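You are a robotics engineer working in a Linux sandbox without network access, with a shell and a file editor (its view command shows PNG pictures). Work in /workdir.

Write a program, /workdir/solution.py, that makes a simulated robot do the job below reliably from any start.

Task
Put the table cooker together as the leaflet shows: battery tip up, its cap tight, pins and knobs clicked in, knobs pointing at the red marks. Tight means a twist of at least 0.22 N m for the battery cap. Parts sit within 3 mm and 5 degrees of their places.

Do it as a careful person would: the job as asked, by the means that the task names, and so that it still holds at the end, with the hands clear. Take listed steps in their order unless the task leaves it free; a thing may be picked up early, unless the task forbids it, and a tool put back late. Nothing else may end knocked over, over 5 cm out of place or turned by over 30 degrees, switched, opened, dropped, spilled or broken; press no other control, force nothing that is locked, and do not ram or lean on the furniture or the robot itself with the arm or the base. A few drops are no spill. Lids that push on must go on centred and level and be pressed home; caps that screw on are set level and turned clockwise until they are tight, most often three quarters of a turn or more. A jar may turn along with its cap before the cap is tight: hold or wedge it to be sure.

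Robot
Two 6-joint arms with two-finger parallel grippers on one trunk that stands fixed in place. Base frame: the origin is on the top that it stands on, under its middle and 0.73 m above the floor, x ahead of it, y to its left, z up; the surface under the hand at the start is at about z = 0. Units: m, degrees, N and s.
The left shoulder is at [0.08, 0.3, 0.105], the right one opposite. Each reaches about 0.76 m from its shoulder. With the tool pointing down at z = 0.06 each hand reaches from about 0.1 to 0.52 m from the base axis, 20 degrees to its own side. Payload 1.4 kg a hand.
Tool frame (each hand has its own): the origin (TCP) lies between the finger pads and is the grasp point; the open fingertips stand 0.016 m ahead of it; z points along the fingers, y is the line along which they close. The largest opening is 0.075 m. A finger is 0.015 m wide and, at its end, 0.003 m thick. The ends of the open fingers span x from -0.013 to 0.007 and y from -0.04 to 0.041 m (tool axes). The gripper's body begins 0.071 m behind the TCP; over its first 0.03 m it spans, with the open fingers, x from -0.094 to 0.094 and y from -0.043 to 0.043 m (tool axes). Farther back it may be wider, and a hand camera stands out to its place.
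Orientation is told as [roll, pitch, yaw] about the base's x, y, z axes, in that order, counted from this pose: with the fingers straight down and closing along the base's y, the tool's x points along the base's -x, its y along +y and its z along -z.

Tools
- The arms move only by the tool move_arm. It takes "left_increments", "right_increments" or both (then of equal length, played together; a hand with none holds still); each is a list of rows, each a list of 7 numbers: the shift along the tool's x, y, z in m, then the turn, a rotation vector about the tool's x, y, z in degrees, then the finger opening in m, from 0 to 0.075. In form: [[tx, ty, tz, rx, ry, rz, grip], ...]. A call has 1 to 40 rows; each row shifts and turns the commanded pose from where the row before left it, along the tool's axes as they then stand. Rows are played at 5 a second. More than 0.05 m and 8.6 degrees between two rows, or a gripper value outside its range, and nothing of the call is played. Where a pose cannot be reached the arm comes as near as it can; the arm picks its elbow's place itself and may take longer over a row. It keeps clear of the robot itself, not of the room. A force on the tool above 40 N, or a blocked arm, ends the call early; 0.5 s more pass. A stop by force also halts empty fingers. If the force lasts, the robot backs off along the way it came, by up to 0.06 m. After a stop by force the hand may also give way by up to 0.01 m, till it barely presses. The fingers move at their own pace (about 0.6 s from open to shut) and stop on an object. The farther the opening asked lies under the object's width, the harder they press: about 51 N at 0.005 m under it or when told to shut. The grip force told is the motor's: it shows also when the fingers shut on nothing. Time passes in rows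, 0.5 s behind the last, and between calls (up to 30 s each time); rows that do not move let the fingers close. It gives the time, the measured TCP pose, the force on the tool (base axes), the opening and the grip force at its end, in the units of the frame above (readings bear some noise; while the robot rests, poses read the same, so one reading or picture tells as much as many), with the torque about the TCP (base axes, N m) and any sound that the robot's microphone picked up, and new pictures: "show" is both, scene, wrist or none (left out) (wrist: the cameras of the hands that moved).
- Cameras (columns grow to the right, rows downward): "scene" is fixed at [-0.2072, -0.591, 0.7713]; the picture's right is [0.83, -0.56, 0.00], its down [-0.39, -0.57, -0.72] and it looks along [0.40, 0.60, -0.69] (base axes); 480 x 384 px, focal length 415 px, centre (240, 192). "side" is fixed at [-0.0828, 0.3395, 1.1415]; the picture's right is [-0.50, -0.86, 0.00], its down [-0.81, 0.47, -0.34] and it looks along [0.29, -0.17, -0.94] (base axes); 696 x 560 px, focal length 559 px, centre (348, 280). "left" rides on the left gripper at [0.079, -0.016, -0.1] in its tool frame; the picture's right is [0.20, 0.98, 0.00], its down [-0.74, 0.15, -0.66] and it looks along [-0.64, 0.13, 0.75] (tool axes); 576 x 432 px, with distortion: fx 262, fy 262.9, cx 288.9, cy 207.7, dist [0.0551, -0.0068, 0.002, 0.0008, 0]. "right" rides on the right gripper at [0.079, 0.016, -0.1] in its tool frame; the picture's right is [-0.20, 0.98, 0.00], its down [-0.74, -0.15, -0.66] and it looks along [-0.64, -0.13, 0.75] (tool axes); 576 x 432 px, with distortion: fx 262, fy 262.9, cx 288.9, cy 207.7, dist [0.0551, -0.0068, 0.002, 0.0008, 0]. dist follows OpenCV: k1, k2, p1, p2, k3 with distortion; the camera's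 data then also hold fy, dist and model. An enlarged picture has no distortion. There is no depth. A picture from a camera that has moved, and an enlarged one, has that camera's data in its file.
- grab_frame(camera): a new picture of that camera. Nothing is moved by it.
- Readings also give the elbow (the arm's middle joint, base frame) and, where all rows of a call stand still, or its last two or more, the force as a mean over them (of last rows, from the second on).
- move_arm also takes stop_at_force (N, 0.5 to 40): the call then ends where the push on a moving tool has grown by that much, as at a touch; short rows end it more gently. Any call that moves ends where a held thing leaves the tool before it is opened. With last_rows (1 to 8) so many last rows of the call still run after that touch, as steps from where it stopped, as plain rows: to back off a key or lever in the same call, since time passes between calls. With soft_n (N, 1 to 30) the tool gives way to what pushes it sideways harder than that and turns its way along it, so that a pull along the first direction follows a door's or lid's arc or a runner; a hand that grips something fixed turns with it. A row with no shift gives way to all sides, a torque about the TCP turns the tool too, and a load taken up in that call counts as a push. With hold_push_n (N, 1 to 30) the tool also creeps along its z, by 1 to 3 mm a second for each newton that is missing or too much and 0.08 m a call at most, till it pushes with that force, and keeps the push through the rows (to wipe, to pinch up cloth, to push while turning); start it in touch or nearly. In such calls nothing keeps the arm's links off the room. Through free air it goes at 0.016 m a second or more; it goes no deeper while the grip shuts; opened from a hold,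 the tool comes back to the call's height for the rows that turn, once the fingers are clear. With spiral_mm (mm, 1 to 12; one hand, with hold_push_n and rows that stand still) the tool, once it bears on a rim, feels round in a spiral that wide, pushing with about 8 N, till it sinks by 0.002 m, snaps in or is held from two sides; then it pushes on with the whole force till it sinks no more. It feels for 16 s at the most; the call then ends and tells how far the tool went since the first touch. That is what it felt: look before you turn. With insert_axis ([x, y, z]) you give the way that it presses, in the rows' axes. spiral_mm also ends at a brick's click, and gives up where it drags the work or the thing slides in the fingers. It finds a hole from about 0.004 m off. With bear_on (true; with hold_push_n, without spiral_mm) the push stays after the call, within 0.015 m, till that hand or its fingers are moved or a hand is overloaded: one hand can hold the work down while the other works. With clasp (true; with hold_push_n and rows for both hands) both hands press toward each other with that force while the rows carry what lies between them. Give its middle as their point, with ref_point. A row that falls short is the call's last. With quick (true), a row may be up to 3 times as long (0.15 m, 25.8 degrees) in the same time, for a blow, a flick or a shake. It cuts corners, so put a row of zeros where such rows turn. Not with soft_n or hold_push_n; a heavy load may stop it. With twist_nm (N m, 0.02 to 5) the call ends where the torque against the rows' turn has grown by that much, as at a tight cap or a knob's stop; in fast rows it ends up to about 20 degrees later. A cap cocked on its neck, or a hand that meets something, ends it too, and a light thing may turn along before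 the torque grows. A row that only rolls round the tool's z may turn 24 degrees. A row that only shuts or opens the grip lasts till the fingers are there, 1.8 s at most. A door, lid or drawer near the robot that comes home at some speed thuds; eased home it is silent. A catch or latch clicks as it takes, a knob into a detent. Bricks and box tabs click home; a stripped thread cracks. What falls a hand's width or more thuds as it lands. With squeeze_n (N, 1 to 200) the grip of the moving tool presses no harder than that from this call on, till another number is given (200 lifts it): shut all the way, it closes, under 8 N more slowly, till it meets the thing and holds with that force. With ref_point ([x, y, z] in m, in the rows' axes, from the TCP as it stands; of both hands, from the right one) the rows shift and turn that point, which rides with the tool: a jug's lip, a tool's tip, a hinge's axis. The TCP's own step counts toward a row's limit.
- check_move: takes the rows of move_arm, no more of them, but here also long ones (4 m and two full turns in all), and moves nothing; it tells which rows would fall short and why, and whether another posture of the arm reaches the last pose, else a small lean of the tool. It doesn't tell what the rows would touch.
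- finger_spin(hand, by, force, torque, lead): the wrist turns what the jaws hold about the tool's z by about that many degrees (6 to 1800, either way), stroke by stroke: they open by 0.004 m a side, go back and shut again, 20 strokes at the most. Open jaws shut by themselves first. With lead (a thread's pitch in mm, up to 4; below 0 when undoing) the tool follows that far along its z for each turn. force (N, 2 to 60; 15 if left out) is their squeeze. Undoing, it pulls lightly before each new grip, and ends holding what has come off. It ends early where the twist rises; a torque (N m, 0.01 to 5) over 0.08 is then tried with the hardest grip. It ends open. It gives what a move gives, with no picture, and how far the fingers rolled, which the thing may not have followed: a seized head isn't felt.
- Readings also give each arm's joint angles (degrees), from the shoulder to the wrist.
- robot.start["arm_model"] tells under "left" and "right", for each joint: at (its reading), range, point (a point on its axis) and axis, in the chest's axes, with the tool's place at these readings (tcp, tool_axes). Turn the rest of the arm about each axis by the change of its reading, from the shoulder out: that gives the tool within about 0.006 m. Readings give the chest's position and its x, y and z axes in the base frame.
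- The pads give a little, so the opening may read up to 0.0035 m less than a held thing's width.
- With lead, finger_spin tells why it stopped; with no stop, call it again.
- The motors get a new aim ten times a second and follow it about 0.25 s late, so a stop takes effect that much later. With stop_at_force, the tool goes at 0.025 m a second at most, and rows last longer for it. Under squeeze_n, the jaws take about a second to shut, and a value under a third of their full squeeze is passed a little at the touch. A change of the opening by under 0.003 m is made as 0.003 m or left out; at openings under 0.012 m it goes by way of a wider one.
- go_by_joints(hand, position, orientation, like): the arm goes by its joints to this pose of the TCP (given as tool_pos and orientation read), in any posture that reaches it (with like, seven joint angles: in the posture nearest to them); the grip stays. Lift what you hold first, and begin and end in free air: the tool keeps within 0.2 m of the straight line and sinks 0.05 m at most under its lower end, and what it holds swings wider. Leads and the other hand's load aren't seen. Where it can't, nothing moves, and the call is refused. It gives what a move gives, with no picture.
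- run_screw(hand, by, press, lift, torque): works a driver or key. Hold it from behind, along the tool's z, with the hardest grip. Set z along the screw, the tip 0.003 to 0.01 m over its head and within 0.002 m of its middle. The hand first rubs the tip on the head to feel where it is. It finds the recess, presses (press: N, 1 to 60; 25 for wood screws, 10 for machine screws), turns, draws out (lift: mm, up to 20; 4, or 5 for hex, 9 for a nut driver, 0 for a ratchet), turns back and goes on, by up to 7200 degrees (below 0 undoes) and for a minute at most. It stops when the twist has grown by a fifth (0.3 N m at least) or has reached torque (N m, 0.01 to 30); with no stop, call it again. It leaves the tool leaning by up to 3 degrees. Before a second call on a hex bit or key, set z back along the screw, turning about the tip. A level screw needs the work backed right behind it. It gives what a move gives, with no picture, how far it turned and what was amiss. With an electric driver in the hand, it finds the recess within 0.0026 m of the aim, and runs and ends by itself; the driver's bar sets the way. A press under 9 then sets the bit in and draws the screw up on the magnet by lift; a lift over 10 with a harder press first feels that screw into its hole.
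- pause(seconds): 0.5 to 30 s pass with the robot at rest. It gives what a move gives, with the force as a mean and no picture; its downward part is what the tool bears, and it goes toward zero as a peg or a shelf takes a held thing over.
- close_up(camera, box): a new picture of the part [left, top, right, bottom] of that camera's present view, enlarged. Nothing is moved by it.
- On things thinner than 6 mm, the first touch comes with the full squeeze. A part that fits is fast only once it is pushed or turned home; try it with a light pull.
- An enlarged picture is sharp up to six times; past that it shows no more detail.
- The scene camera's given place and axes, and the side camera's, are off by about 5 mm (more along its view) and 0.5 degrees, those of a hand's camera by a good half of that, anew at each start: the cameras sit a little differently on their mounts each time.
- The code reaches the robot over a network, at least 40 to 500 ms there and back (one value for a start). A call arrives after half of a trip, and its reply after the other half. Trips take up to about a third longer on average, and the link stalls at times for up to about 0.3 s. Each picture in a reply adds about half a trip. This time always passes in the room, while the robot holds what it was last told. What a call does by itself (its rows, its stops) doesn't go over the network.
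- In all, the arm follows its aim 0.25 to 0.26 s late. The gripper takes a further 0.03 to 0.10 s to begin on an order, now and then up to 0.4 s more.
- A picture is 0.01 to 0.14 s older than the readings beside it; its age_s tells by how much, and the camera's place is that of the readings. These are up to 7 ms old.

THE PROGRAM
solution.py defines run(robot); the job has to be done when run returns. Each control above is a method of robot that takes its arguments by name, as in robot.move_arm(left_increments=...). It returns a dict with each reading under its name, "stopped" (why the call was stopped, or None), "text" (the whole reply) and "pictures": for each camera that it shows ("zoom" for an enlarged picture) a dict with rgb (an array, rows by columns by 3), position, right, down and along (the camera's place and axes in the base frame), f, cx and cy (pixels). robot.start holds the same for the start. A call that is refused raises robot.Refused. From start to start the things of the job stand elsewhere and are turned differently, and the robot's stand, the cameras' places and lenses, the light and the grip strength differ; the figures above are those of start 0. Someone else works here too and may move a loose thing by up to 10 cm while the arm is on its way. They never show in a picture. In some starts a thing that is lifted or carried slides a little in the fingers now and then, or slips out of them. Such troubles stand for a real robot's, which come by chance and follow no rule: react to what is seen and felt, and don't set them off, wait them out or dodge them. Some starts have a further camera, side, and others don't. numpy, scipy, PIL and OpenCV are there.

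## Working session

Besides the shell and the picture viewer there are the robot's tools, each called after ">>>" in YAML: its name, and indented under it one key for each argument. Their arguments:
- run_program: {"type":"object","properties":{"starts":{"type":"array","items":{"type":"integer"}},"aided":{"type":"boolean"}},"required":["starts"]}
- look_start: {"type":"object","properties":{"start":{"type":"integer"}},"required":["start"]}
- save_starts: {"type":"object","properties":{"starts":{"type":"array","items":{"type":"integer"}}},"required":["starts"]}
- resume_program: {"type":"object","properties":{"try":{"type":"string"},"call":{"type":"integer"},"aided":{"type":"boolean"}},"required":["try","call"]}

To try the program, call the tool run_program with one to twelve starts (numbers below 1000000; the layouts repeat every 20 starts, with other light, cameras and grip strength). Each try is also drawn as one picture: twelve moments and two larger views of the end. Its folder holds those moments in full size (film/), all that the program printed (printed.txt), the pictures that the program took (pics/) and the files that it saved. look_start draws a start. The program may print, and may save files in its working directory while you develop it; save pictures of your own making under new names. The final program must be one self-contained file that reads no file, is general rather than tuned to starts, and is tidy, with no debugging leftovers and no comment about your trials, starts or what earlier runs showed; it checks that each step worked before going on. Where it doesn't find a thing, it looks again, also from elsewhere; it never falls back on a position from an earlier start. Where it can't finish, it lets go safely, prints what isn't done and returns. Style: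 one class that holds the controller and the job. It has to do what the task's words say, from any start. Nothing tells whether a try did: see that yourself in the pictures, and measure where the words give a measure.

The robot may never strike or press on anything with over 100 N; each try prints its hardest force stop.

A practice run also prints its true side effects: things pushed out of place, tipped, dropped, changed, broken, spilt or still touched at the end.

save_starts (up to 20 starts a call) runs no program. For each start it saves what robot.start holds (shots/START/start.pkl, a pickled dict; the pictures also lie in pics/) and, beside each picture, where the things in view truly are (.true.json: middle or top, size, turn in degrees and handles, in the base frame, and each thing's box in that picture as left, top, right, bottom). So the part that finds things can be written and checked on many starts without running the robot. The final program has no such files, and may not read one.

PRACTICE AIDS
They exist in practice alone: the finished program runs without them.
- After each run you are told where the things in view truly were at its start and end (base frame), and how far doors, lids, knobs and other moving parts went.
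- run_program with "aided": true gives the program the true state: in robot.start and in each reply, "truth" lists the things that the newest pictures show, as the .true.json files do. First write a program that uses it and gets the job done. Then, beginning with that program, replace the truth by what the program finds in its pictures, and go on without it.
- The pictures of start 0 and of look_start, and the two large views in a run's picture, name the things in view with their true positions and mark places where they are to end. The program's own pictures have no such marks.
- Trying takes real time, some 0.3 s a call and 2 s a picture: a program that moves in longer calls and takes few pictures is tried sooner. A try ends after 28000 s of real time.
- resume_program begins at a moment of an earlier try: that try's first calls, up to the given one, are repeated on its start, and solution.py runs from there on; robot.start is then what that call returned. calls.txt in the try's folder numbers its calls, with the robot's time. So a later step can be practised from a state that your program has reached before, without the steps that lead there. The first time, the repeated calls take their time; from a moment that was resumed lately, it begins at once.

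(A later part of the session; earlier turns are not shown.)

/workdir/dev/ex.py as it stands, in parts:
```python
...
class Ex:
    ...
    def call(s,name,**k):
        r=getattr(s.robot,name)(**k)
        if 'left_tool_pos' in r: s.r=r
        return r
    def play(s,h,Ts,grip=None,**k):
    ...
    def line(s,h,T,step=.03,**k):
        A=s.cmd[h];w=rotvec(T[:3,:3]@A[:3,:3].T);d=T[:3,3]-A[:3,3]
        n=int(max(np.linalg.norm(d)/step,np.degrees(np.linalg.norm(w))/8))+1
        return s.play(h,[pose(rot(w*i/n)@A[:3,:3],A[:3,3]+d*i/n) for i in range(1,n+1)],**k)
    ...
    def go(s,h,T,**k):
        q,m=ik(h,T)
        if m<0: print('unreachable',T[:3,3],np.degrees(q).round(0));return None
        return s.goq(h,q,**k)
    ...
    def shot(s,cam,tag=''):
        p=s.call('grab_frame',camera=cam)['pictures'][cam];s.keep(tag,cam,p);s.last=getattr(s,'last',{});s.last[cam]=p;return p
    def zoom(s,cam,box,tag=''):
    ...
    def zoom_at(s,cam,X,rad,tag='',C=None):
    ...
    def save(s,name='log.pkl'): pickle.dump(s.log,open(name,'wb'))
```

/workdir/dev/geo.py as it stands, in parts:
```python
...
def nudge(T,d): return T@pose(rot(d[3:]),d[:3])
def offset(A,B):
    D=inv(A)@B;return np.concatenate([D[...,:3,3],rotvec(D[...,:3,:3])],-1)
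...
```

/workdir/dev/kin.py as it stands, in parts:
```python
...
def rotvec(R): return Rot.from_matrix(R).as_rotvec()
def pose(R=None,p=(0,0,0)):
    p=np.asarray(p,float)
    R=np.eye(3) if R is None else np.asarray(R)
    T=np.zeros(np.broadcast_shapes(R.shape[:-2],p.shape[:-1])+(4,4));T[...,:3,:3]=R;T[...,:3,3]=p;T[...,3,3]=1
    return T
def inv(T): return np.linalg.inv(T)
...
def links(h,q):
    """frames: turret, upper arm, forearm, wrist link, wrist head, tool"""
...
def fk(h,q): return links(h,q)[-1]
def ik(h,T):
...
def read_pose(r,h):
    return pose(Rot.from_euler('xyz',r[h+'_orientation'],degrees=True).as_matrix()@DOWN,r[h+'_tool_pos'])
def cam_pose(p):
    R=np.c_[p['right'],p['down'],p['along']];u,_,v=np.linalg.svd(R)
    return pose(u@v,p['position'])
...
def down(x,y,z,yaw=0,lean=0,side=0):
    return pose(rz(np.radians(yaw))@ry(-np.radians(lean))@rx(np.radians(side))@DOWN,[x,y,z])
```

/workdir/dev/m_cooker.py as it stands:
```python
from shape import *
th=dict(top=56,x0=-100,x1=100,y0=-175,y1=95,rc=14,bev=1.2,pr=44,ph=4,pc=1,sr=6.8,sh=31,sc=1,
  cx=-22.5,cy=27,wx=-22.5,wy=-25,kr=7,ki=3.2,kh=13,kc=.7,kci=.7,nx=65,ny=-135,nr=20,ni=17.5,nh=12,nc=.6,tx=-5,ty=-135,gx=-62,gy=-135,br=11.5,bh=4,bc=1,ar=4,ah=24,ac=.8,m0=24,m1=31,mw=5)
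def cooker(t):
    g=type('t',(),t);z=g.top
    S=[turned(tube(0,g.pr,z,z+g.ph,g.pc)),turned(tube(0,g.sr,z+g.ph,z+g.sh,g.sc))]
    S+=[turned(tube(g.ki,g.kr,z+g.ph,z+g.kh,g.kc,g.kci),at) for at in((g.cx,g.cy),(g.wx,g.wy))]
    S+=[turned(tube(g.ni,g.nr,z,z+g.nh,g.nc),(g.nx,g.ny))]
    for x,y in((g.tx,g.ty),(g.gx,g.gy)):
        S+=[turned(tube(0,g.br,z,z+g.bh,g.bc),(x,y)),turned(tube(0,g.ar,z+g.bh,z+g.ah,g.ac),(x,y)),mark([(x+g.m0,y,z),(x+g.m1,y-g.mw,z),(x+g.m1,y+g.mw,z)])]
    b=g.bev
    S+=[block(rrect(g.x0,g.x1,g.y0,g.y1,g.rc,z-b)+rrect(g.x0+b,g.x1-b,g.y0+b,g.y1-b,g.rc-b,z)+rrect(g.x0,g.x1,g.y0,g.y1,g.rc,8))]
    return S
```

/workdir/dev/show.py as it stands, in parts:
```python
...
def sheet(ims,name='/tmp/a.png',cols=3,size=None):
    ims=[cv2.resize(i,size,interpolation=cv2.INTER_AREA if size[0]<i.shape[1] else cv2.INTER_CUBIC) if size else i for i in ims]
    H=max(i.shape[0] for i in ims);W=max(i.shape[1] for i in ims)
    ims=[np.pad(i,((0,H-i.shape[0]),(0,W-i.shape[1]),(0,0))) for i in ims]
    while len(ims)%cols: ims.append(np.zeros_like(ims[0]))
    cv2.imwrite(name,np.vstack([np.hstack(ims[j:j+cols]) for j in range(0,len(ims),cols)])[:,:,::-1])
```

View /tmp/a.png

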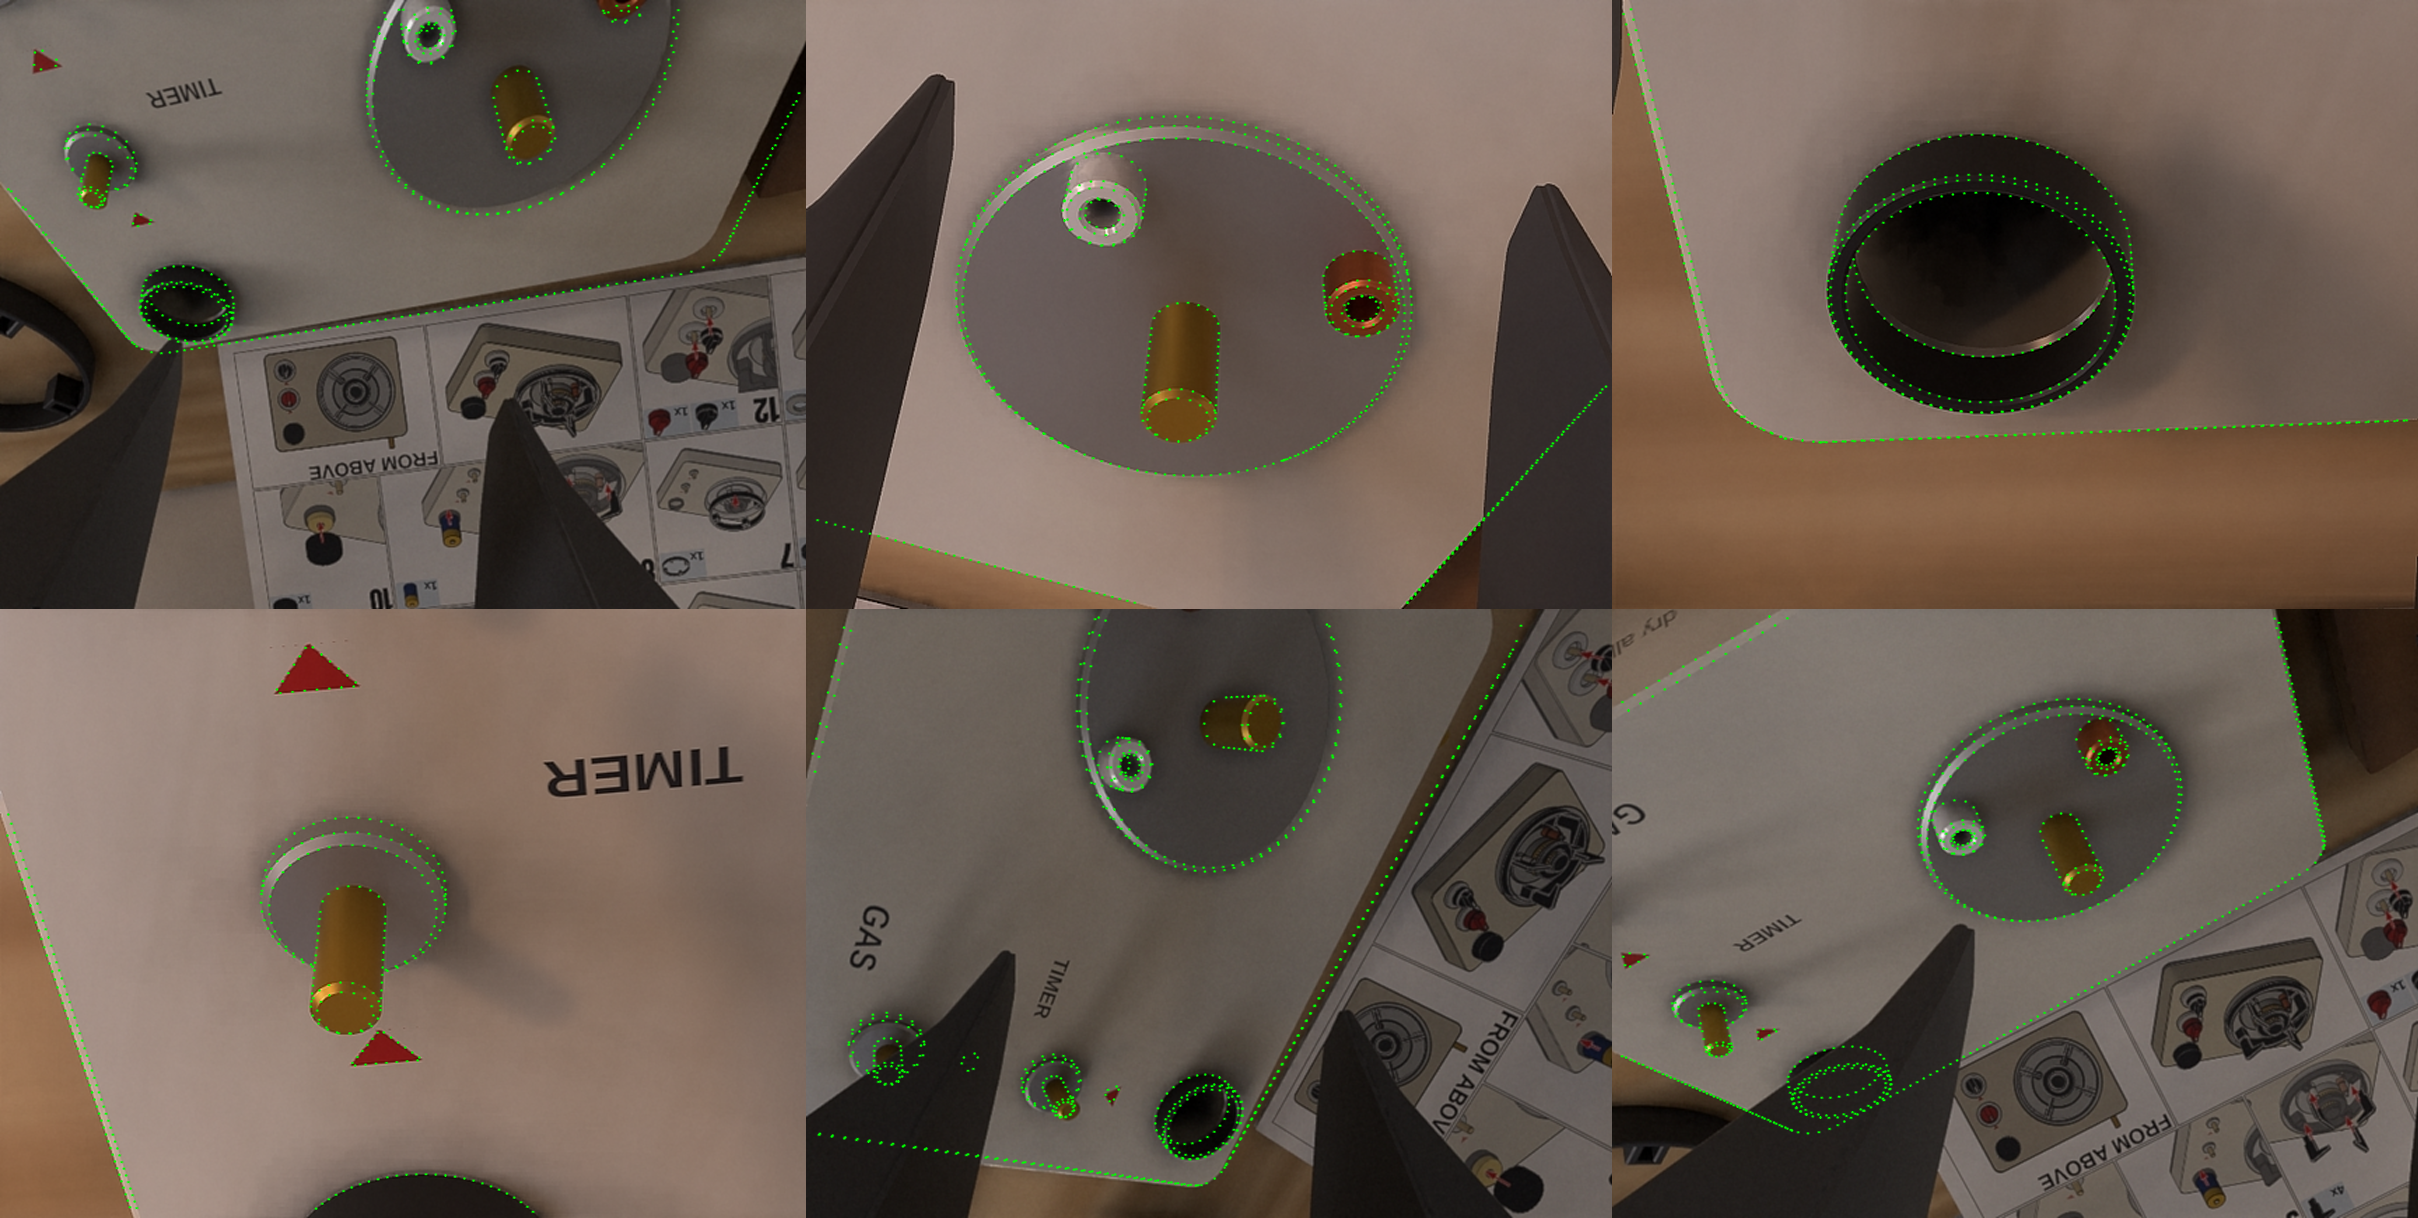

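```bash
cd /workdir/dev; sed -i '2,3d' m_cooker.py; sed -i '1a th=dict(top=56,x0=-100,x1=100,y0=-177,y1=93,rc=14,bev=1.5,pr=46,ph=5,pc=1.55,sr=6.8,sh=30.8,sc=1.2,cx=-26,cy=26,wx=-26,wy=-26,kr=6.95,ki=3.05,kh=15,kc=.8,kci=.85,nx=66.1,ny=-137,nr=19.45,ni=17.1,nh=9.2,nc=.45,tx=-4,ty=-137,gx=-62,gy=-137,br=11,bh=4,bc=1,ar=3.9,ah=21.9,ac=.8,m0=23.1,m1=29.1,mw=4.8)' m_cooker.py
cat > cal1.py <<'E'
from m_cooker import *;import pickle
from scipy.optimize import least_squares
np.set_printoptions(precision=2,suppress=True,linewidth=170)
t,V=pickle.load(open('/tmp/V3.pkl','rb'));V=V[:24];S=cooker(th);rng=np.random.default_rng(0)
for v in V:
    best=fit(v['pic'],S,v['T'],v['sigma'],widths=(1.5,1,.8))
    if best['score']<.7:
      for k in range(8):
        f=fit(v['pic'],S,v['T']@pose(p=[0,-.04,.06])@nudge(np.eye(4),np.r_[rng.normal(0,.001,3),rng.normal(0,.02,3)])@pose(p=[0,.04,-.06]),v['sigma'],widths=(4,3,2,1.5,1,.8))
        if f['score']>best['score']: best=f
    v['T']=best['T'];v['fit']=best
print(np.array([v['fit']['score'] for v in V]))
pickle.dump(V,open('V16.pkl','wb'))
E
python3 cal1.py
cat > cal2.py <<'E'
from m_cooker import *;import pickle
from scipy.optimize import least_squares
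np.set_printoptions(precision=2,suppress=True,linewidth=170)
V=pickle.load(open('V16.pkl','rb'));h='left'
Tm=np.array([read_pose(v['l']['r'],h) for v in V]);Cm=np.array([cam_pose(v['pic']) for v in V])
Ms=inv(Tm)@Cm;M=nudge(Ms[0],offset(Ms[0],Ms).mean(0));print('mount scatter',offset(M,Ms).std(0)*[1e3,1e3,1e3,57,57,57])
q=ik(h,Cm@inv(M))[0];qc=ik(h,np.array([v['l']['cmd'][h] for v in V]))[0];sg=np.clip((qc-q)/np.radians([.2,.4,.5,.7,.8,1]),-1,1)
Ct=inv(np.array([v['T'] for v in V]))
def torque(q):
    L=links(h,q);com=[(L[1]@[.13,0,0,1],1.0),(L[2]@[.12,0,0,1],1.),(L[3]@[0,0,-.04,1],.45),(L[4]@[0,0,-.02,1],.4),(L[5]@[-.04,0,-.09,1],.8)]
    ax=[L[0][:,:3,2],L[1][:,:3,1],L[2][:,:3,1],L[3][:,:3,1],-L[4][:,:3,0],L[5][:,:3,2]];pt=[l[:,:3,3] for l in L[:5]]+[L[4][:,:3,3]]
    return np.array([sum((np.cross(c[:,:3]-pt[j],[0,0,-9.8*m])*ax[j]).sum(1) for k,(c,m) in enumerate(com) if k+1>=j) for j in range(6)]).T
tau=torque(q)
def run(use):
    def model(x):
        W=pose(rz(x[3]),x[:3]);dq=x[10:16]+x[16:22]*tau+x[22:28]*sg+x[28:34]*np.tanh(tau/.1)
        return W,fk(h,q+dq)@nudge(M,x[4:10]),dq
    x0=np.zeros(34);x0[:4]=[.361,.382,0,np.radians(1)]
    sd=np.r_[.001,.001,.001,.01,[.003]*3,[.005]*3,[.05]*6,[.02 if 'c' in use else 1e-7]*6,[.02 if 'b' in use else 1e-7]*6,[.02 if 'g' in use else 1e-7]*6]
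    def res(y):
        W,C,_=model(x0+y*sd);return np.r_[(offset(C,W@Ct)/([.0004]*3+[.002]*3)).ravel(),y]
    r=least_squares(res,np.zeros(34),loss='soft_l1');x=x0+r.x*sd;W,C,dq=model(x);E=offset(C,W@Ct)
    print(use,'rms',E.std(0)*[1e3,1e3,1e3,57,57,57],'W',x[:3]*1e3,np.degrees(x[3]),'M',x[4:10]*[1e3,1e3,1e3,57,57,57]);print('  off',np.degrees(x[10:16]),'comp',np.degrees(x[16:22]),'back',np.degrees(x[22:28]),'g',np.degrees(x[28:34]))
    return np.degrees(ik(h,W@Ct@inv(nudge(M,x[4:10])))[0]-q)
for u in ('','c','b','cb','cg','cbg'): d=run(u)
print(np.c_[d,sg,tau[:,1:]])
E
python3 cal2.py
```

```text
[0.76 0.66 0.67 0.68 0.78 0.69 0.73 0.72 0.72 0.78 0.76 0.68 0.8  0.7  0.74 0.82 0.78 0.64 0.7  0.73 0.72 0.75 0.64 0.77]
mount scatter [3.26 0.84 1.61 0.65 1.06 1.19]
 rms [0.45 0.56 0.43 0.19 0.16 0.15] W [372.48 382.58   0.53] 0.4409857724899829 M [1.94 0.8  0.82 0.   0.17 0.11]
  off [-0.58 -0.01 -0.15 -2.73 -1.01  1.88] comp [-0.  0.  0. -0. -0. -0.] back [-0. -0.  0. -0.  0. -0.] g [-0.  0.  0.  0. -0.  0.]
c rms [0.45 0.52 0.45 0.15 0.15 0.15] W [372.38 382.58   0.89] 0.4439257297501165 M [1.95 1.22 0.39 0.04 0.16 0.1 ]
  off [-0.58 -0.03  0.04 -2.73 -1.02  1.88] comp [-0.    0.   -0.03 -0.14 -0.58  0.24] back [-0. -0.  0. -0. -0. -0.] g [-0.  0. -0.  0.  0. -0.]
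b rms [0.38 0.54 0.4  0.16 0.15 0.14] W [372.68 382.58   0.59] 0.4243082378320741 M [1.98 1.06 0.37 0.02 0.15 0.1 ]
  off [-0.58  0.05 -0.11 -2.85 -1.    1.9 ] comp [-0.  0.  0. -0. -0.  0.] back [-0.09 -0.02 -0.01 -0.02  0.05 -0.11] g [ 0.  0.  0. -0. -0. -0.]
cb rms [0.38 0.49 0.41 0.14 0.14 0.13] W [372.42 382.58   1.34] 0.42346102785277767 M [ 2.01  1.53 -0.16  0.02  0.15  0.1 ]
  off [-0.57  0.09  0.32 -2.74 -1.    1.93] comp [ 0.   -0.01 -0.08 -0.19 -0.77 -0.11] back [-0.1  -0.03 -0.   -0.02 -0.08 -0.11] g [ 0.  0. -0.  0.  0.  0.]
cg rms [0.42 0.51 0.43 0.11 0.14 0.13] W [372.38 382.57   0.58] 0.4547025765021079 M [1.85 0.98 0.55 0.03 0.17 0.11]
  off [-0.57 -0.26 -0.02 -2.78 -1.02  1.88] comp [-0.   -0.02 -0.01 -0.14 -1.05  0.03] back [-0. -0.  0. -0. -0. -0.] g [ 0.    0.32 -0.    0.07  0.12  0.29]
cbg rms [0.34 0.47 0.35 0.11 0.1  0.11] W [372.41 382.58   1.18] 0.4326402822129927 M [ 1.92  1.42 -0.05  0.03  0.16  0.11]
  off [-0.55 -0.19  0.37 -2.79 -1.    1.92] comp [-0.   -0.02 -0.1  -0.17 -1.3  -0.02] back [-0.1  -0.03  0.01 -0.03 -0.06 -0.13] g [ 0.    0.34  0.06  0.05  0.15 -0.17]
[[-0.71  0.09 -0.21 -2.74 -0.97  1.89  1.   -1.    0.31 -1.   -0.9   0.51  5.19  5.69  0.53  0.   -0.  ]
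 [-0.2  -0.04 -0.18 -2.93 -0.86  2.25 -1.   -1.   -1.    1.   -1.   -0.54  3.8   5.34  0.34  0.29 -0.01]
 [-0.63 -0.07 -0.02 -2.92 -1.05  2.05  0.45  1.    0.88 -1.    1.   -0.64  5.14  5.35  0.12 -0.1   0.  ]
 [-0.54  0.22 -0.37 -2.62 -1.1   1.98 -1.   -1.    1.   -1.   -1.   -0.57  4.2   5.88  0.64  0.15  0.01]
 [-0.58  0.32 -0.55 -2.61 -0.77  2.01  1.   -1.   -1.    1.   -1.    0.67  3.43  5.64  0.57  0.16  0.  ]
 [-0.35  0.01 -0.23 -2.69 -1.17  1.91 -1.    1.    0.9  -1.   -1.    0.93  5.08  5.4   0.15  0.33 -0.01]
 [-0.91 -0.45 -0.04 -3.03 -1.3   1.75 -1.   -0.04  1.   -1.    0.47 -0.91 -0.74  5.77  1.02 -0.02  0.01]
 [-0.49 -0.    0.04 -3.05 -1.03  1.85  1.    0.93 -1.    1.    1.    1.    0.86  5.18  0.8  -0.05 -0.01]
 [-0.75 -0.05 -0.   -2.81 -0.98  1.8   1.    1.   -1.   -1.    1.    0.88  5.83  5.31  0.07 -0.25 -0.  ]
 [-0.84  0.15 -0.21 -2.82 -1.4   1.83 -1.   -0.99  1.    0.63 -1.   -0.55  1.87  5.44  0.78  0.19  0.01]
 [-0.48  0.05 -0.14 -2.85 -0.88  1.84  0.77  1.   -1.    1.    0.58  0.81  2.64  5.26  0.78  0.03 -0.01]
 [-0.5   0.26 -0.41 -2.6  -0.83  2.06  0.58  1.   -0.37 -1.    0.8  -0.71  4.99  5.4   0.36 -0.13  0.01]
 [-0.04 -0.34 -0.07 -2.88 -0.6   1.93 -1.   -0.47  1.   -1.   -0.93  0.84 -0.01  5.49  0.98 -0.09  0.01]
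 [-0.71  0.16 -0.19 -2.66 -0.95  1.87  1.    1.   -1.    0.68  1.    0.64  3.89  5.29  0.12 -0.3  -0.01]
 [-0.6  -0.11 -0.03 -2.87 -1.05  1.91  0.98  1.   -1.   -0.67 -1.   -0.31  6.84  5.17 -0.05 -0.04  0.  ]
 [-0.38  0.06 -0.29 -2.68 -0.97  2.11 -1.   -0.78  0.27 -1.   -1.   -0.95  7.17  5.54  0.32  0.2  -0.01]
 [-0.57  0.16 -0.17 -2.83 -1.4   1.81 -1.   -1.    1.   -0.18 -1.    0.54  4.41  5.54  0.3   0.25 -0.01]
 [-0.54 -0.15  0.18 -3.   -0.85  1.99  0.37  1.   -1.   -1.    0.94 -0.52  5.19  5.65  0.43 -0.14  0.01]
 [-0.24  0.33 -0.02 -2.62 -0.56  2.29 -0.19 -1.    1.    1.    1.    0.64  3.09  5.35  0.27 -0.38  0.01]
 [-0.49  0.07 -0.12 -2.85 -0.99  1.77 -1.   -1.    1.   -1.   -1.    0.6   2.37  6.03  0.83 -0.03  0.01]
 [-0.64  0.15 -0.13 -2.88 -1.36  1.74 -1.    0.71 -1.    1.   -1.    0.7   1.74  5.57  0.46  0.28 -0.01]
 [-0.71  0.05 -0.03 -2.89 -1.    1.75  0.1  -0.89  1.    0.04  0.78 -0.69  0.52  5.56  0.73 -0.21  0.01]
 [-0.2   0.02 -0.04 -2.9  -0.65  1.97 -1.    0.69 -1.   -1.   -1.    0.8   1.75  5.6   0.77  0.12 -0.01]
 [-0.55  0.12 -0.23 -2.88 -1.15  1.95 -1.    1.   -0.67  1.   -0.17 -0.61  2.4   5.57  0.58  0.09 -0.  ]]
```

```bash
cd /workdir
cat > solution.py <<'E'
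import sys,os,time
sys.path.insert(0,'/workdir/dev')
from ex import *
np.set_printoptions(precision=2,suppress=True,linewidth=170)
def run(robot):
    e=Ex(robot);h='left'
    def rep(tag):
        qc=ik(h,e.cmd[h])[0];print(tag,e.r['clock'],np.degrees(e.q(h)-qc),((e.T(h)-e.cmd[h])[:3,3]*1000).round(1),e.r[h+'_contact_force'])
    e.line(h,down(.3,.3,.14));rep('move')
    for i in range(4): e.call('pause',seconds=.5);rep(' pause')
    e.call('pause',seconds=3);rep(' pause')
    for T in (down(.25,.4,.14,40,10),down(.3,.25,.13,-30,0)):
        e.go(h,T);rep('move')
        for i in range(4): e.call('pause',seconds=.5);rep(' pause')
        e.call('pause',seconds=3);rep(' pause')
    T0=e.cmd[h].copy()
    for d in [1,2,3,4,6,8,10,8,6,4,2,0,-2,-4,-6]:
        e.play(h,[pose(p=[d/1000,0,0])@T0]);e.call('pause',seconds=.5);rep(f'x{d} {((e.T(h)-T0)[:3,3]*1000).round(1)}')
    print(e.r['text'])
    r=e.call('grab_frame',camera='left');print(r.keys(),r['text'])
    r=e.call('go_by_joints',hand='left',position=[.3,.3,.14],orientation=[0,0,0]);print(r['text'][-400:]);e.cmd[h]=down(.3,.3,.14);rep('gbj')
    e.call('pause',seconds=1);rep(' pause')
E
```

```text
(no output)
```

>>> run_program:
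  starts: [16]

```text
start 16: the program ran to its end; ended at 69 s after 51 calls; force stops 0; side effects: none; picture: runs/005_start16/film.png
truly, at the start (base frame, m): table cooker middle [0.372, 0.34, 0.044], turned -89.0 degrees; drip pan middle [0.277, 0.102, 0.009], turned -89.0 degrees; burner head middle [0.078, 0.534, 0.01], turned 108.0 degrees; inner flame crown middle [0.655, 0.03, 0.011], turned 76.0 degrees; brass flame ring middle [0.355, 0.698, 0.006], turned -171.0 degrees; flame ring cover middle [0.47, 0.651, 0.006], turned -168.0 degrees; crown cover middle [0.568, -0.145, 0.007], turned -11.0 degrees; wind guard middle [0.491, 0.076, 0.011], turned -103.0 degrees; pot rest middle [0.445, 0.549, 0.032], turned -85.0 degrees; pot rest middle [0.407, 0.546, 0.032], turned -85.0 degrees; pot rest middle [0.369, 0.543, 0.032], turned -85.0 degrees; pot rest middle [0.331, 0.54, 0.032], turned -85.0 degrees; battery middle [0.378, -0.114, 0.031], turned 168.0 degrees; knob collar middle [0.116, -0.012, 0.004], turned -51.0 degrees; knob collar middle [0.028, -0.118, 0.004], turned 86.0 degrees; spark plug middle [0.197, 0.496, 0.006], turned -33.0 degrees
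truly, at the end (base frame, m): table cooker middle [0.372, 0.34, 0.044], turned -89.0 degrees; drip pan middle [0.277, 0.102, 0.009], turned -89.0 degrees; burner head middle [0.078, 0.534, 0.01], turned 108.0 degrees; inner flame crown middle [0.655, 0.03, 0.011], turned 76.0 degrees; brass flame ring middle [0.355, 0.698, 0.006], turned -171.0 degrees; flame ring cover middle [0.47, 0.651, 0.006], turned -168.0 degrees; crown cover middle [0.568, -0.145, 0.007], turned -11.0 degrees; wind guard middle [0.491, 0.076, 0.011], turned -103.0 degrees; pot rest middle [0.445, 0.549, 0.032], turned -85.0 degrees; pot rest middle [0.407, 0.546, 0.032], turned -85.0 degrees; pot rest middle [0.369, 0.543, 0.032], turned -85.0 degrees; pot rest middle [0.331, 0.54, 0.032], turned -85.0 degrees; battery middle [0.378, -0.114, 0.031], turned 168.0 degrees; knob collar middle [0.116, -0.012, 0.004], turned -51.0 degrees; knob collar middle [0.028, -0.118, 0.004], turned 86.0 degrees; spark plug middle [0.197, 0.496, 0.006], turned -33.0 degrees
 0.9 -0.8] [-6.0, 1.7, -4.0]
x6 [ 3.7  0.9 -1.1] 43.5 [ 0.02 -0.94  1.26 -0.72 -0.2  -0.68] [-2.3  0.9 -1.1] [-5.7, 1.8, -3.9]
x8 [ 5.7  0.1 -1.5] 45.7 [-0.07 -0.86  1.22 -0.76 -0.2  -0.77] [-2.3  0.1 -1.5] [-7.2, 0.7, -3.9]
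x10 [ 6.9  0.1 -1.5] 47.9 [-0.07 -0.99  1.39 -0.8  -0.2  -0.77] [-3.1  0.1 -1.5] [-6.8, 1.1, -4.0]
x8 [ 6.9 -0.1 -1.3] 50.1 [-0.07 -0.56  0.92 -0.76 -0.2  -0.67] [-1.1 -0.1 -1.3] [-4.5, 0.6, -2.9]
x6 [ 7.  -0.2 -1.3] 52.3 [ 0.02 -0.24  0.46 -0.72 -0.2  -0.48] [ 1.  -0.2 -1.3] [-1.4, 0.4, -2.2]
x4 [ 7.  -0.3 -1.3] 54.6 [ 0.12  0.18  0.01 -0.69 -0.2  -0.38] [ 3.  -0.3 -1.3] [0.2, -0.6, -1.1]
x2 [ 6.6 -0.3 -1.3] 56.8 [ 0.12  0.6  -0.44 -0.66 -0.2  -0.28] [ 4.6 -0.3 -1.3] [1.7, -0.5, 0.4]
x0 [ 6.3 -0.5 -1.3] 59.0 [ 0.21  0.93 -0.79 -0.63 -0.2  -0.19] [ 6.3 -0.5 -1.3] [6.6, -1.0, 2.1]
x-2 [ 5.3  0.1 -2. ] 61.3 [ 0.32  1.25 -0.94 -0.61 -0.2  -0.08] [ 7.3  0.1 -2. ] [5.8, -0.3, 2.8]
x-4 [ 2.9 -0.1 -1.8] 63.5 [ 0.32  1.17 -0.78 -0.69 -0.2   0.02] [ 6.9 -0.1 -1.8] [6.7, 0.6, 1.5]
x-6 [ 1.1  0.4 -1.8] 65.7 [ 0.42  1.19 -0.91 -0.67 -0.2   0.12] [ 7.1  0.4 -1.8] [7.1, -1.0, 2.9]
clock: 65.7
left_tool_pos: [0.3011, 0.2504, 0.1282]
left_orientation: [0.2, -0.3, -29.7]
left_contact_force: [7.1, -1.0, 2.9]
left_mean force: [6.11, -0.65, 2.42]
left_torque: [0.0, -0.07, 0.02]
left_opening: 0.075
left_gripper_force: 0.1
left_joint angles: [14.4, 3.2, 0.0, 100.5, 75.9, 90.2, -15.3]
left_elbow: [0.094, 0.291, 0.3691]
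right_tool_pos: [0.3981, -0.2935, 0.1215]
right_orientation: [0.8, 1.1, -0.5]
right_contact_force: [0.7, -0.1, 0.0]
right_mean force: [0.08, -0.03, 0.09]
right_torque: [0.04, 0.01, 0.01]
right_opening: 0.075
right_gripper_force: 0.1
right_joint angles: [0.6, 25.8, 0.0, 73.7, 81.5, 89.2, 1.0]
right_elbow: [0.1952, -0.2989, 0.3431]
chest position: [-0.0, 0.0, 0.1049]
chest axes: [[1.0, 0.0, 0.0], [0.0, 1.0, 0.0], [0.0, 0.0, 1.0]]
dict_keys(['stopped', 'text', 'taken', 'pictures']) taken
689]
right_tool_pos: [0.3981, -0.2935, 0.1215]
right_orientation: [0.8, 1.1, -0.5]
right_contact_force: [0.2, -0.1, -0.7]
right_torque: [-0.01, -0.01, 0.0]
right_opening: 0.075
right_gripper_force: 0.1
right_joint angles: [0.6, 25.8, 0.0, 73.7, 81.5, 89.2, 1.0]
right_elbow: [0.1952, -0.2989, 0.3431]
chest position: [-0.0, 0.0, 0.1049]
chest axes: [[1.0, 0.0, 0.0], [0.0, 1.0, 0.0], [0.0, 0.0, 1.0]]
gbj 67.3 [-0.2   0.88  1.19 -1.07 -0.2   2.3 ] [ 0.   1.5 -8.6] [-0.7, -0.2, -4.1]
 pause 69.0 [-0.1   0.88  1.19 -0.77 -0.2   0.7 ] [-1.3  0.7 -8. ] [-0.7, 0.0, -3.5]
```

```bash
cd /workdir; cat runs/005_start16/printed.txt | cut -c1-330 | grep -v '^right_'
```

```text
move 1.5 [-0.3   0.88 -1.01 -0.67  0.8  -0.4 ] [ 7.1 -3.7  0.1] [4.3, -1.9, 2.4]
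 pause 2.8 [-0.3   0.78 -0.91 -0.57  0.8  -0.3 ] [ 6.8 -3.7 -0.4] [4.5, -1.2, 2.3]
 pause 4.0 [-0.2   0.78 -0.81 -0.57  0.8  -0.3 ] [ 6.7 -3.7 -0.4] [4.5, -0.5, 2.7]
 pause 5.2 [-0.2   0.78 -0.81 -0.57  0.8  -0.3 ] [ 6.5 -3.6 -0.5] [4.6, -1.3, 2.9]
 pause 6.5 [-0.2   0.78 -0.81 -0.57  0.8  -0.3 ] [ 6.4 -3.6 -0.5] [5.0, -2.5, 2.5]
 pause 10.3 [-0.2   0.78 -0.71 -0.57  0.8  -0.3 ] [ 5.9 -3.4 -0.7] [4.6, -0.6, 1.3]
move 12.2 [-0.13  0.54 -0.89  1.46  0.78  1.1 ] [-1.4 -2.9  2.1] [3.4, 1.8, 3.7]
 pause 13.5 [-0.03  0.54 -0.79  1.06  0.78  0.8 ] [-0.2 -2.   1.7] [3.1, 1.5, 4.2]
 pause 14.7 [-0.03  0.54 -0.79  1.06  0.78  0.8 ] [-0.3 -2.1  1.7] [3.2, 0.8, 3.1]
 pause 16.0 [-0.03  0.54 -0.69  1.06  0.78  0.8 ] [-0.4 -2.1  1.6] [3.7, 1.0, 3.3]
 pause 17.2 [-0.03  0.54 -0.69  1.06  0.78  0.8 ] [-0.4 -2.1  1.5] [3.0, 2.0, 2.8]
 pause 21.0 [-0.03  0.54 -0.69  0.96  0.78  0.8 ] [-0.5 -2.   1.3] [3.5, 1.9, 2.5]
move 23.6 [ 0.41 -0.97  1.31 -1.13 -0.2  -1.19] [-1.2  1.7 -1.7] [-5.9, 2.1, -3.6]
 pause 24.8 [ 0.31 -0.97  1.21 -0.83 -0.2  -0.69] [-1.8  1.7 -1. ] [-4.9, 2.2, -3.0]
 pause 26.1 [ 0.31 -0.97  1.11 -0.83 -0.2  -0.69] [-1.7  1.7 -1. ] [-6.2, 1.4, -4.4]
 pause 27.3 [ 0.31 -0.97  1.11 -0.83 -0.2  -0.69] [-1.6  1.6 -0.9] [-6.0, 1.4, -3.6]
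 pause 28.6 [ 0.31 -0.97  1.11 -0.83 -0.2  -0.69] [-1.4  1.5 -0.8] [-5.1, 2.6, -3.5]
 pause 32.3 [ 0.21 -0.87  1.01 -0.73 -0.2  -0.69] [-1.1  1.3 -0.9] [-4.9, 2.5, -3.8]
x1 [-0.9  1.3 -1. ] 34.5 [ 0.17 -0.99  1.13 -0.75 -0.2  -0.63] [-1.9  1.3 -1. ] [-6.5, 0.8, -3.3]
x2 [ 0.3  1.1 -1.4] 36.8 [ 0.12 -0.9   1.16 -0.76 -0.2  -0.58] [-1.7  1.1 -1.4] [-5.5, 2.2, -3.5]
x3 [ 1.   1.1 -1.5] 39.0 [ 0.07 -0.81  1.18 -0.77 -0.2  -0.63] [-2.   1.1 -1.5] [-5.7, 1.2, -3.3]
x4 [ 2.2  0.9 -0.8] 41.3 [ 0.02 -0.92  1.11 -0.69 -0.2  -0.68] [-1.8  0.9 -0.8] [-6.0, 1.7, -4.0]
x6 [ 3.7  0.9 -1.1] 43.5 [ 0.02 -0.94  1.26 -0.72 -0.2  -0.68] [-2.3  0.9 -1.1] [-5.7, 1.8, -3.9]
x8 [ 5.7  0.1 -1.5] 45.7 [-0.07 -0.86  1.22 -0.76 -0.2  -0.77] [-2.3  0.1 -1.5] [-7.2, 0.7, -3.9]
x10 [ 6.9  0.1 -1.5] 47.9 [-0.07 -0.99  1.39 -0.8  -0.2  -0.77] [-3.1  0.1 -1.5] [-6.8, 1.1, -4.0]
x8 [ 6.9 -0.1 -1.3] 50.1 [-0.07 -0.56  0.92 -0.76 -0.2  -0.67] [-1.1 -0.1 -1.3] [-4.5, 0.6, -2.9]
x6 [ 7.  -0.2 -1.3] 52.3 [ 0.02 -0.24  0.46 -0.72 -0.2  -0.48] [ 1.  -0.2 -1.3] [-1.4, 0.4, -2.2]
x4 [ 7.  -0.3 -1.3] 54.6 [ 0.12  0.18  0.01 -0.69 -0.2  -0.38] [ 3.  -0.3 -1.3] [0.2, -0.6, -1.1]
x2 [ 6.6 -0.3 -1.3] 56.8 [ 0.12  0.6  -0.44 -0.66 -0.2  -0.28] [ 4.6 -0.3 -1.3] [1.7, -0.5, 0.4]
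x0 [ 6.3 -0.5 -1.3] 59.0 [ 0.21  0.93 -0.79 -0.63 -0.2  -0.19] [ 6.3 -0.5 -1.3] [6.6, -1.0, 2.1]
x-2 [ 5.3  0.1 -2. ] 61.3 [ 0.32  1.25 -0.94 -0.61 -0.2  -0.08] [ 7.3  0.1 -2. ] [5.8, -0.3, 2.8]
x-4 [ 2.9 -0.1 -1.8] 63.5 [ 0.32  1.17 -0.78 -0.69 -0.2   0.02] [ 6.9 -0.1 -1.8] [6.7, 0.6, 1.5]
x-6 [ 1.1  0.4 -1.8] 65.7 [ 0.42  1.19 -0.91 -0.67 -0.2   0.12] [ 7.1  0.4 -1.8] [7.1, -1.0, 2.9]
clock: 65.7
left_tool_pos: [0.3011, 0.2504, 0.1282]
left_orientation: [0.2, -0.3, -29.7]
left_contact_force: [7.1, -1.0, 2.9]
left_mean force: [6.11, -0.65, 2.42]
left_torque: [0.0, -0.07, 0.02]
left_opening: 0.075
left_gripper_force: 0.1
left_joint angles: [14.4, 3.2, 0.0, 100.5, 75.9, 90.2, -15.3]
left_elbow: [0.094, 0.291, 0.3691]
chest position: [-0.0, 0.0, 0.1049]
chest axes: [[1.0, 0.0, 0.0], [0.0, 1.0, 0.0], [0.0, 0.0, 1.0]]
dict_keys(['stopped', 'text', 'taken', 'pictures']) taken
689]
chest position: [-0.0, 0.0, 0.1049]
chest axes: [[1.0, 0.0, 0.0], [0.0, 1.0, 0.0], [0.0, 0.0, 1.0]]
gbj 67.3 [-0.2   0.88  1.19 -1.07 -0.2   2.3 ] [ 0.   1.5 -8.6] [-0.7, -0.2, -4.1]
 pause 69.0 [-0.1   0.88  1.19 -0.77 -0.2   0.7 ] [-1.3  0.7 -8. ] [-0.7, 0.0, -3.5]
```

```bash
cd /workdir
cat > solution.py <<'E'
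import sys,os,time
sys.path.insert(0,'/workdir/dev')
from ex import *
np.set_printoptions(precision=2,suppress=True,linewidth=170)
def run(robot):
    e=Ex(robot)
    e.line('right',down(.33,-.29,.15));e.line('left',down(.3,.28,.15))
    e.go('left',down(.27,.2,.22,-90,45))
    e.go('left',down(.27,.13,.16,-90,72))
    for yaw,g in ((0,.075),(0,0.),(90,.075),(90,0.),(-70,.04)):
        e.go('right',down(.28,-.12,.12,yaw),grip=g);e.call('pause',seconds=1)
        e.zoom_at('left',[.3,-.12,.24],.16,'hand')
        e.zoom_at('left',[.28,-.12,.15],.06,'hand')
    for g in (.075,.05,.025,0):
        r=e.play('right',[e.cmd['right']]*3,grip=g,show='wrist');p=r['pictures']['right']
        M=inv(e.T('right'))@cam_pose(p);print(r['right_opening'],M[:3,3]*1000,np.degrees(rotvec(M[:3,:3])),offset(fk('right',e.q('right')),e.T('right'))*1000)
        e.shot('right','own');e.zoom_at('right',e.T('right')[:3,3],.045,'own')
    e.go('left',down(.27,.2,.22,-90,45))
    for g in (.075,.05,.025,0):
        r=e.play('left',[e.cmd['left']]*3,grip=g,show='wrist');p=r['pictures']['left']
        M=inv(e.T('left'))@cam_pose(p);print(r['left_opening'],M[:3,3]*1000,np.degrees(rotvec(M[:3,:3])))
        e.shot('left','own');e.zoom_at('left',e.T('left')[:3,3],.045,'own')
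    e.save()
from geo import offset
E
```

```text
(no output)
```

>>> run_program:
  starts: [13]

```text
start 13: the program ran to its end; ended at 54 s after 47 calls; force stops 0; side effects: none; picture: runs/006_start13/film.png
truly, at the start (base frame, m): table cooker middle [0.366, 0.319, 0.044], turned -86.0 degrees; drip pan middle [0.296, 0.076, 0.009], turned -91.0 degrees; burner head middle [0.147, 0.479, 0.01], turned 52.0 degrees; inner flame crown middle [0.277, -0.052, 0.011], turned 115.0 degrees; brass flame ring middle [0.383, 0.651, 0.006], turned 112.0 degrees; flame ring cover middle [0.521, 0.691, 0.006], turned -26.0 degrees; crown cover middle [0.442, -0.068, 0.007], turned -53.0 degrees; wind guard middle [0.514, 0.064, 0.011], turned -99.0 degrees; pot rest middle [0.457, 0.568, 0.032], turned -81.0 degrees; pot rest middle [0.419, 0.563, 0.032], turned -81.0 degrees; pot rest middle [0.382, 0.557, 0.032], turned -81.0 degrees; pot rest middle [0.344, 0.551, 0.032], turned -81.0 degrees; battery middle [0.541, -0.186, 0.031], turned -124.0 degrees; knob collar middle [0.258, -0.177, 0.004], turned -98.0 degrees; knob collar middle [0.349, -0.07, 0.004], turned 70.0 degrees; spark plug middle [0.208, 0.641, 0.006], turned -119.0 degrees
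truly, at the end (base frame, m): table cooker middle [0.366, 0.319, 0.044], turned -86.0 degrees; drip pan middle [0.296, 0.076, 0.009], turned -91.0 degrees; burner head middle [0.147, 0.479, 0.01], turned 52.0 degrees; inner flame crown middle [0.277, -0.052, 0.011], turned 115.0 degrees; brass flame ring middle [0.383, 0.651, 0.006], turned 112.0 degrees; flame ring cover middle [0.521, 0.691, 0.006], turned -26.0 degrees; crown cover middle [0.442, -0.068, 0.007], turned -53.0 degrees; wind guard middle [0.514, 0.064, 0.011], turned -99.0 degrees; pot rest middle [0.457, 0.568, 0.032], turned -81.0 degrees; pot rest middle [0.419, 0.563, 0.032], turned -81.0 degrees; pot rest middle [0.382, 0.557, 0.032], turned -81.0 degrees; pot rest middle [0.344, 0.551, 0.032], turned -81.0 degrees; battery middle [0.541, -0.186, 0.031], turned -124.0 degrees; knob collar middle [0.258, -0.177, 0.004], turned -98.0 degrees; knob collar middle [0.349, -0.07, 0.004], turned 70.0 degrees; spark plug middle [0.208, 0.641, 0.006], turned -119.0 degrees
unreachable [0.27 0.2  0.22] [ -4. -12.  97.  91.  45.  85.]
0.0751 [  79.33   16.34 -100.61] [-29.45 -36.2   96.76] [-0.13  0.03 -0.11 -1.46  0.19 -0.19]
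0.05 [  79.43   16.38 -100.61] [-29.43 -36.22  96.84] [-0.17  0.17 -0.11 -1.45  0.15 -0.19]
0.025 [  79.33   16.34 -100.61] [-29.44 -36.21  96.8 ] [-0.29  0.18 -0.11 -1.46  0.19 -0.19]
0.0 [  79.37   16.25 -100.61] [-29.45 -36.19  96.76] [-0.16  0.12 -0.21 -1.46  0.19 -0.19]
unreachable [0.27 0.2  0.22] [ -4. -12.  97.  91.  45.  85.]
0.0751 [  78.97  -15.32 -100.19] [-34.34 -27.88  74.68]
0.05 [  78.75  -15.5  -100.13] [-34.4  -27.83  74.69]
0.025 [  78.73  -15.54 -100.13] [-34.42 -27.85  74.68]
0.0 [  78.58  -15.45 -100.16] [-34.3  -27.86  74.7 ]
```

```bash
cd /workdir/dev; python3 - <<'E'
import pickle;from show import *
L=pickle.load(open('../runs/006_start13/log.pkl','rb'))
g=lambda i:(255*(L[i]['pic']['rgb']/255.)**.6).astype(np.uint8)
sheet([g(i) for i in (0,1,2,3,4,5,7,8,9)],cols=3)
E
```

```text
(no output)
```

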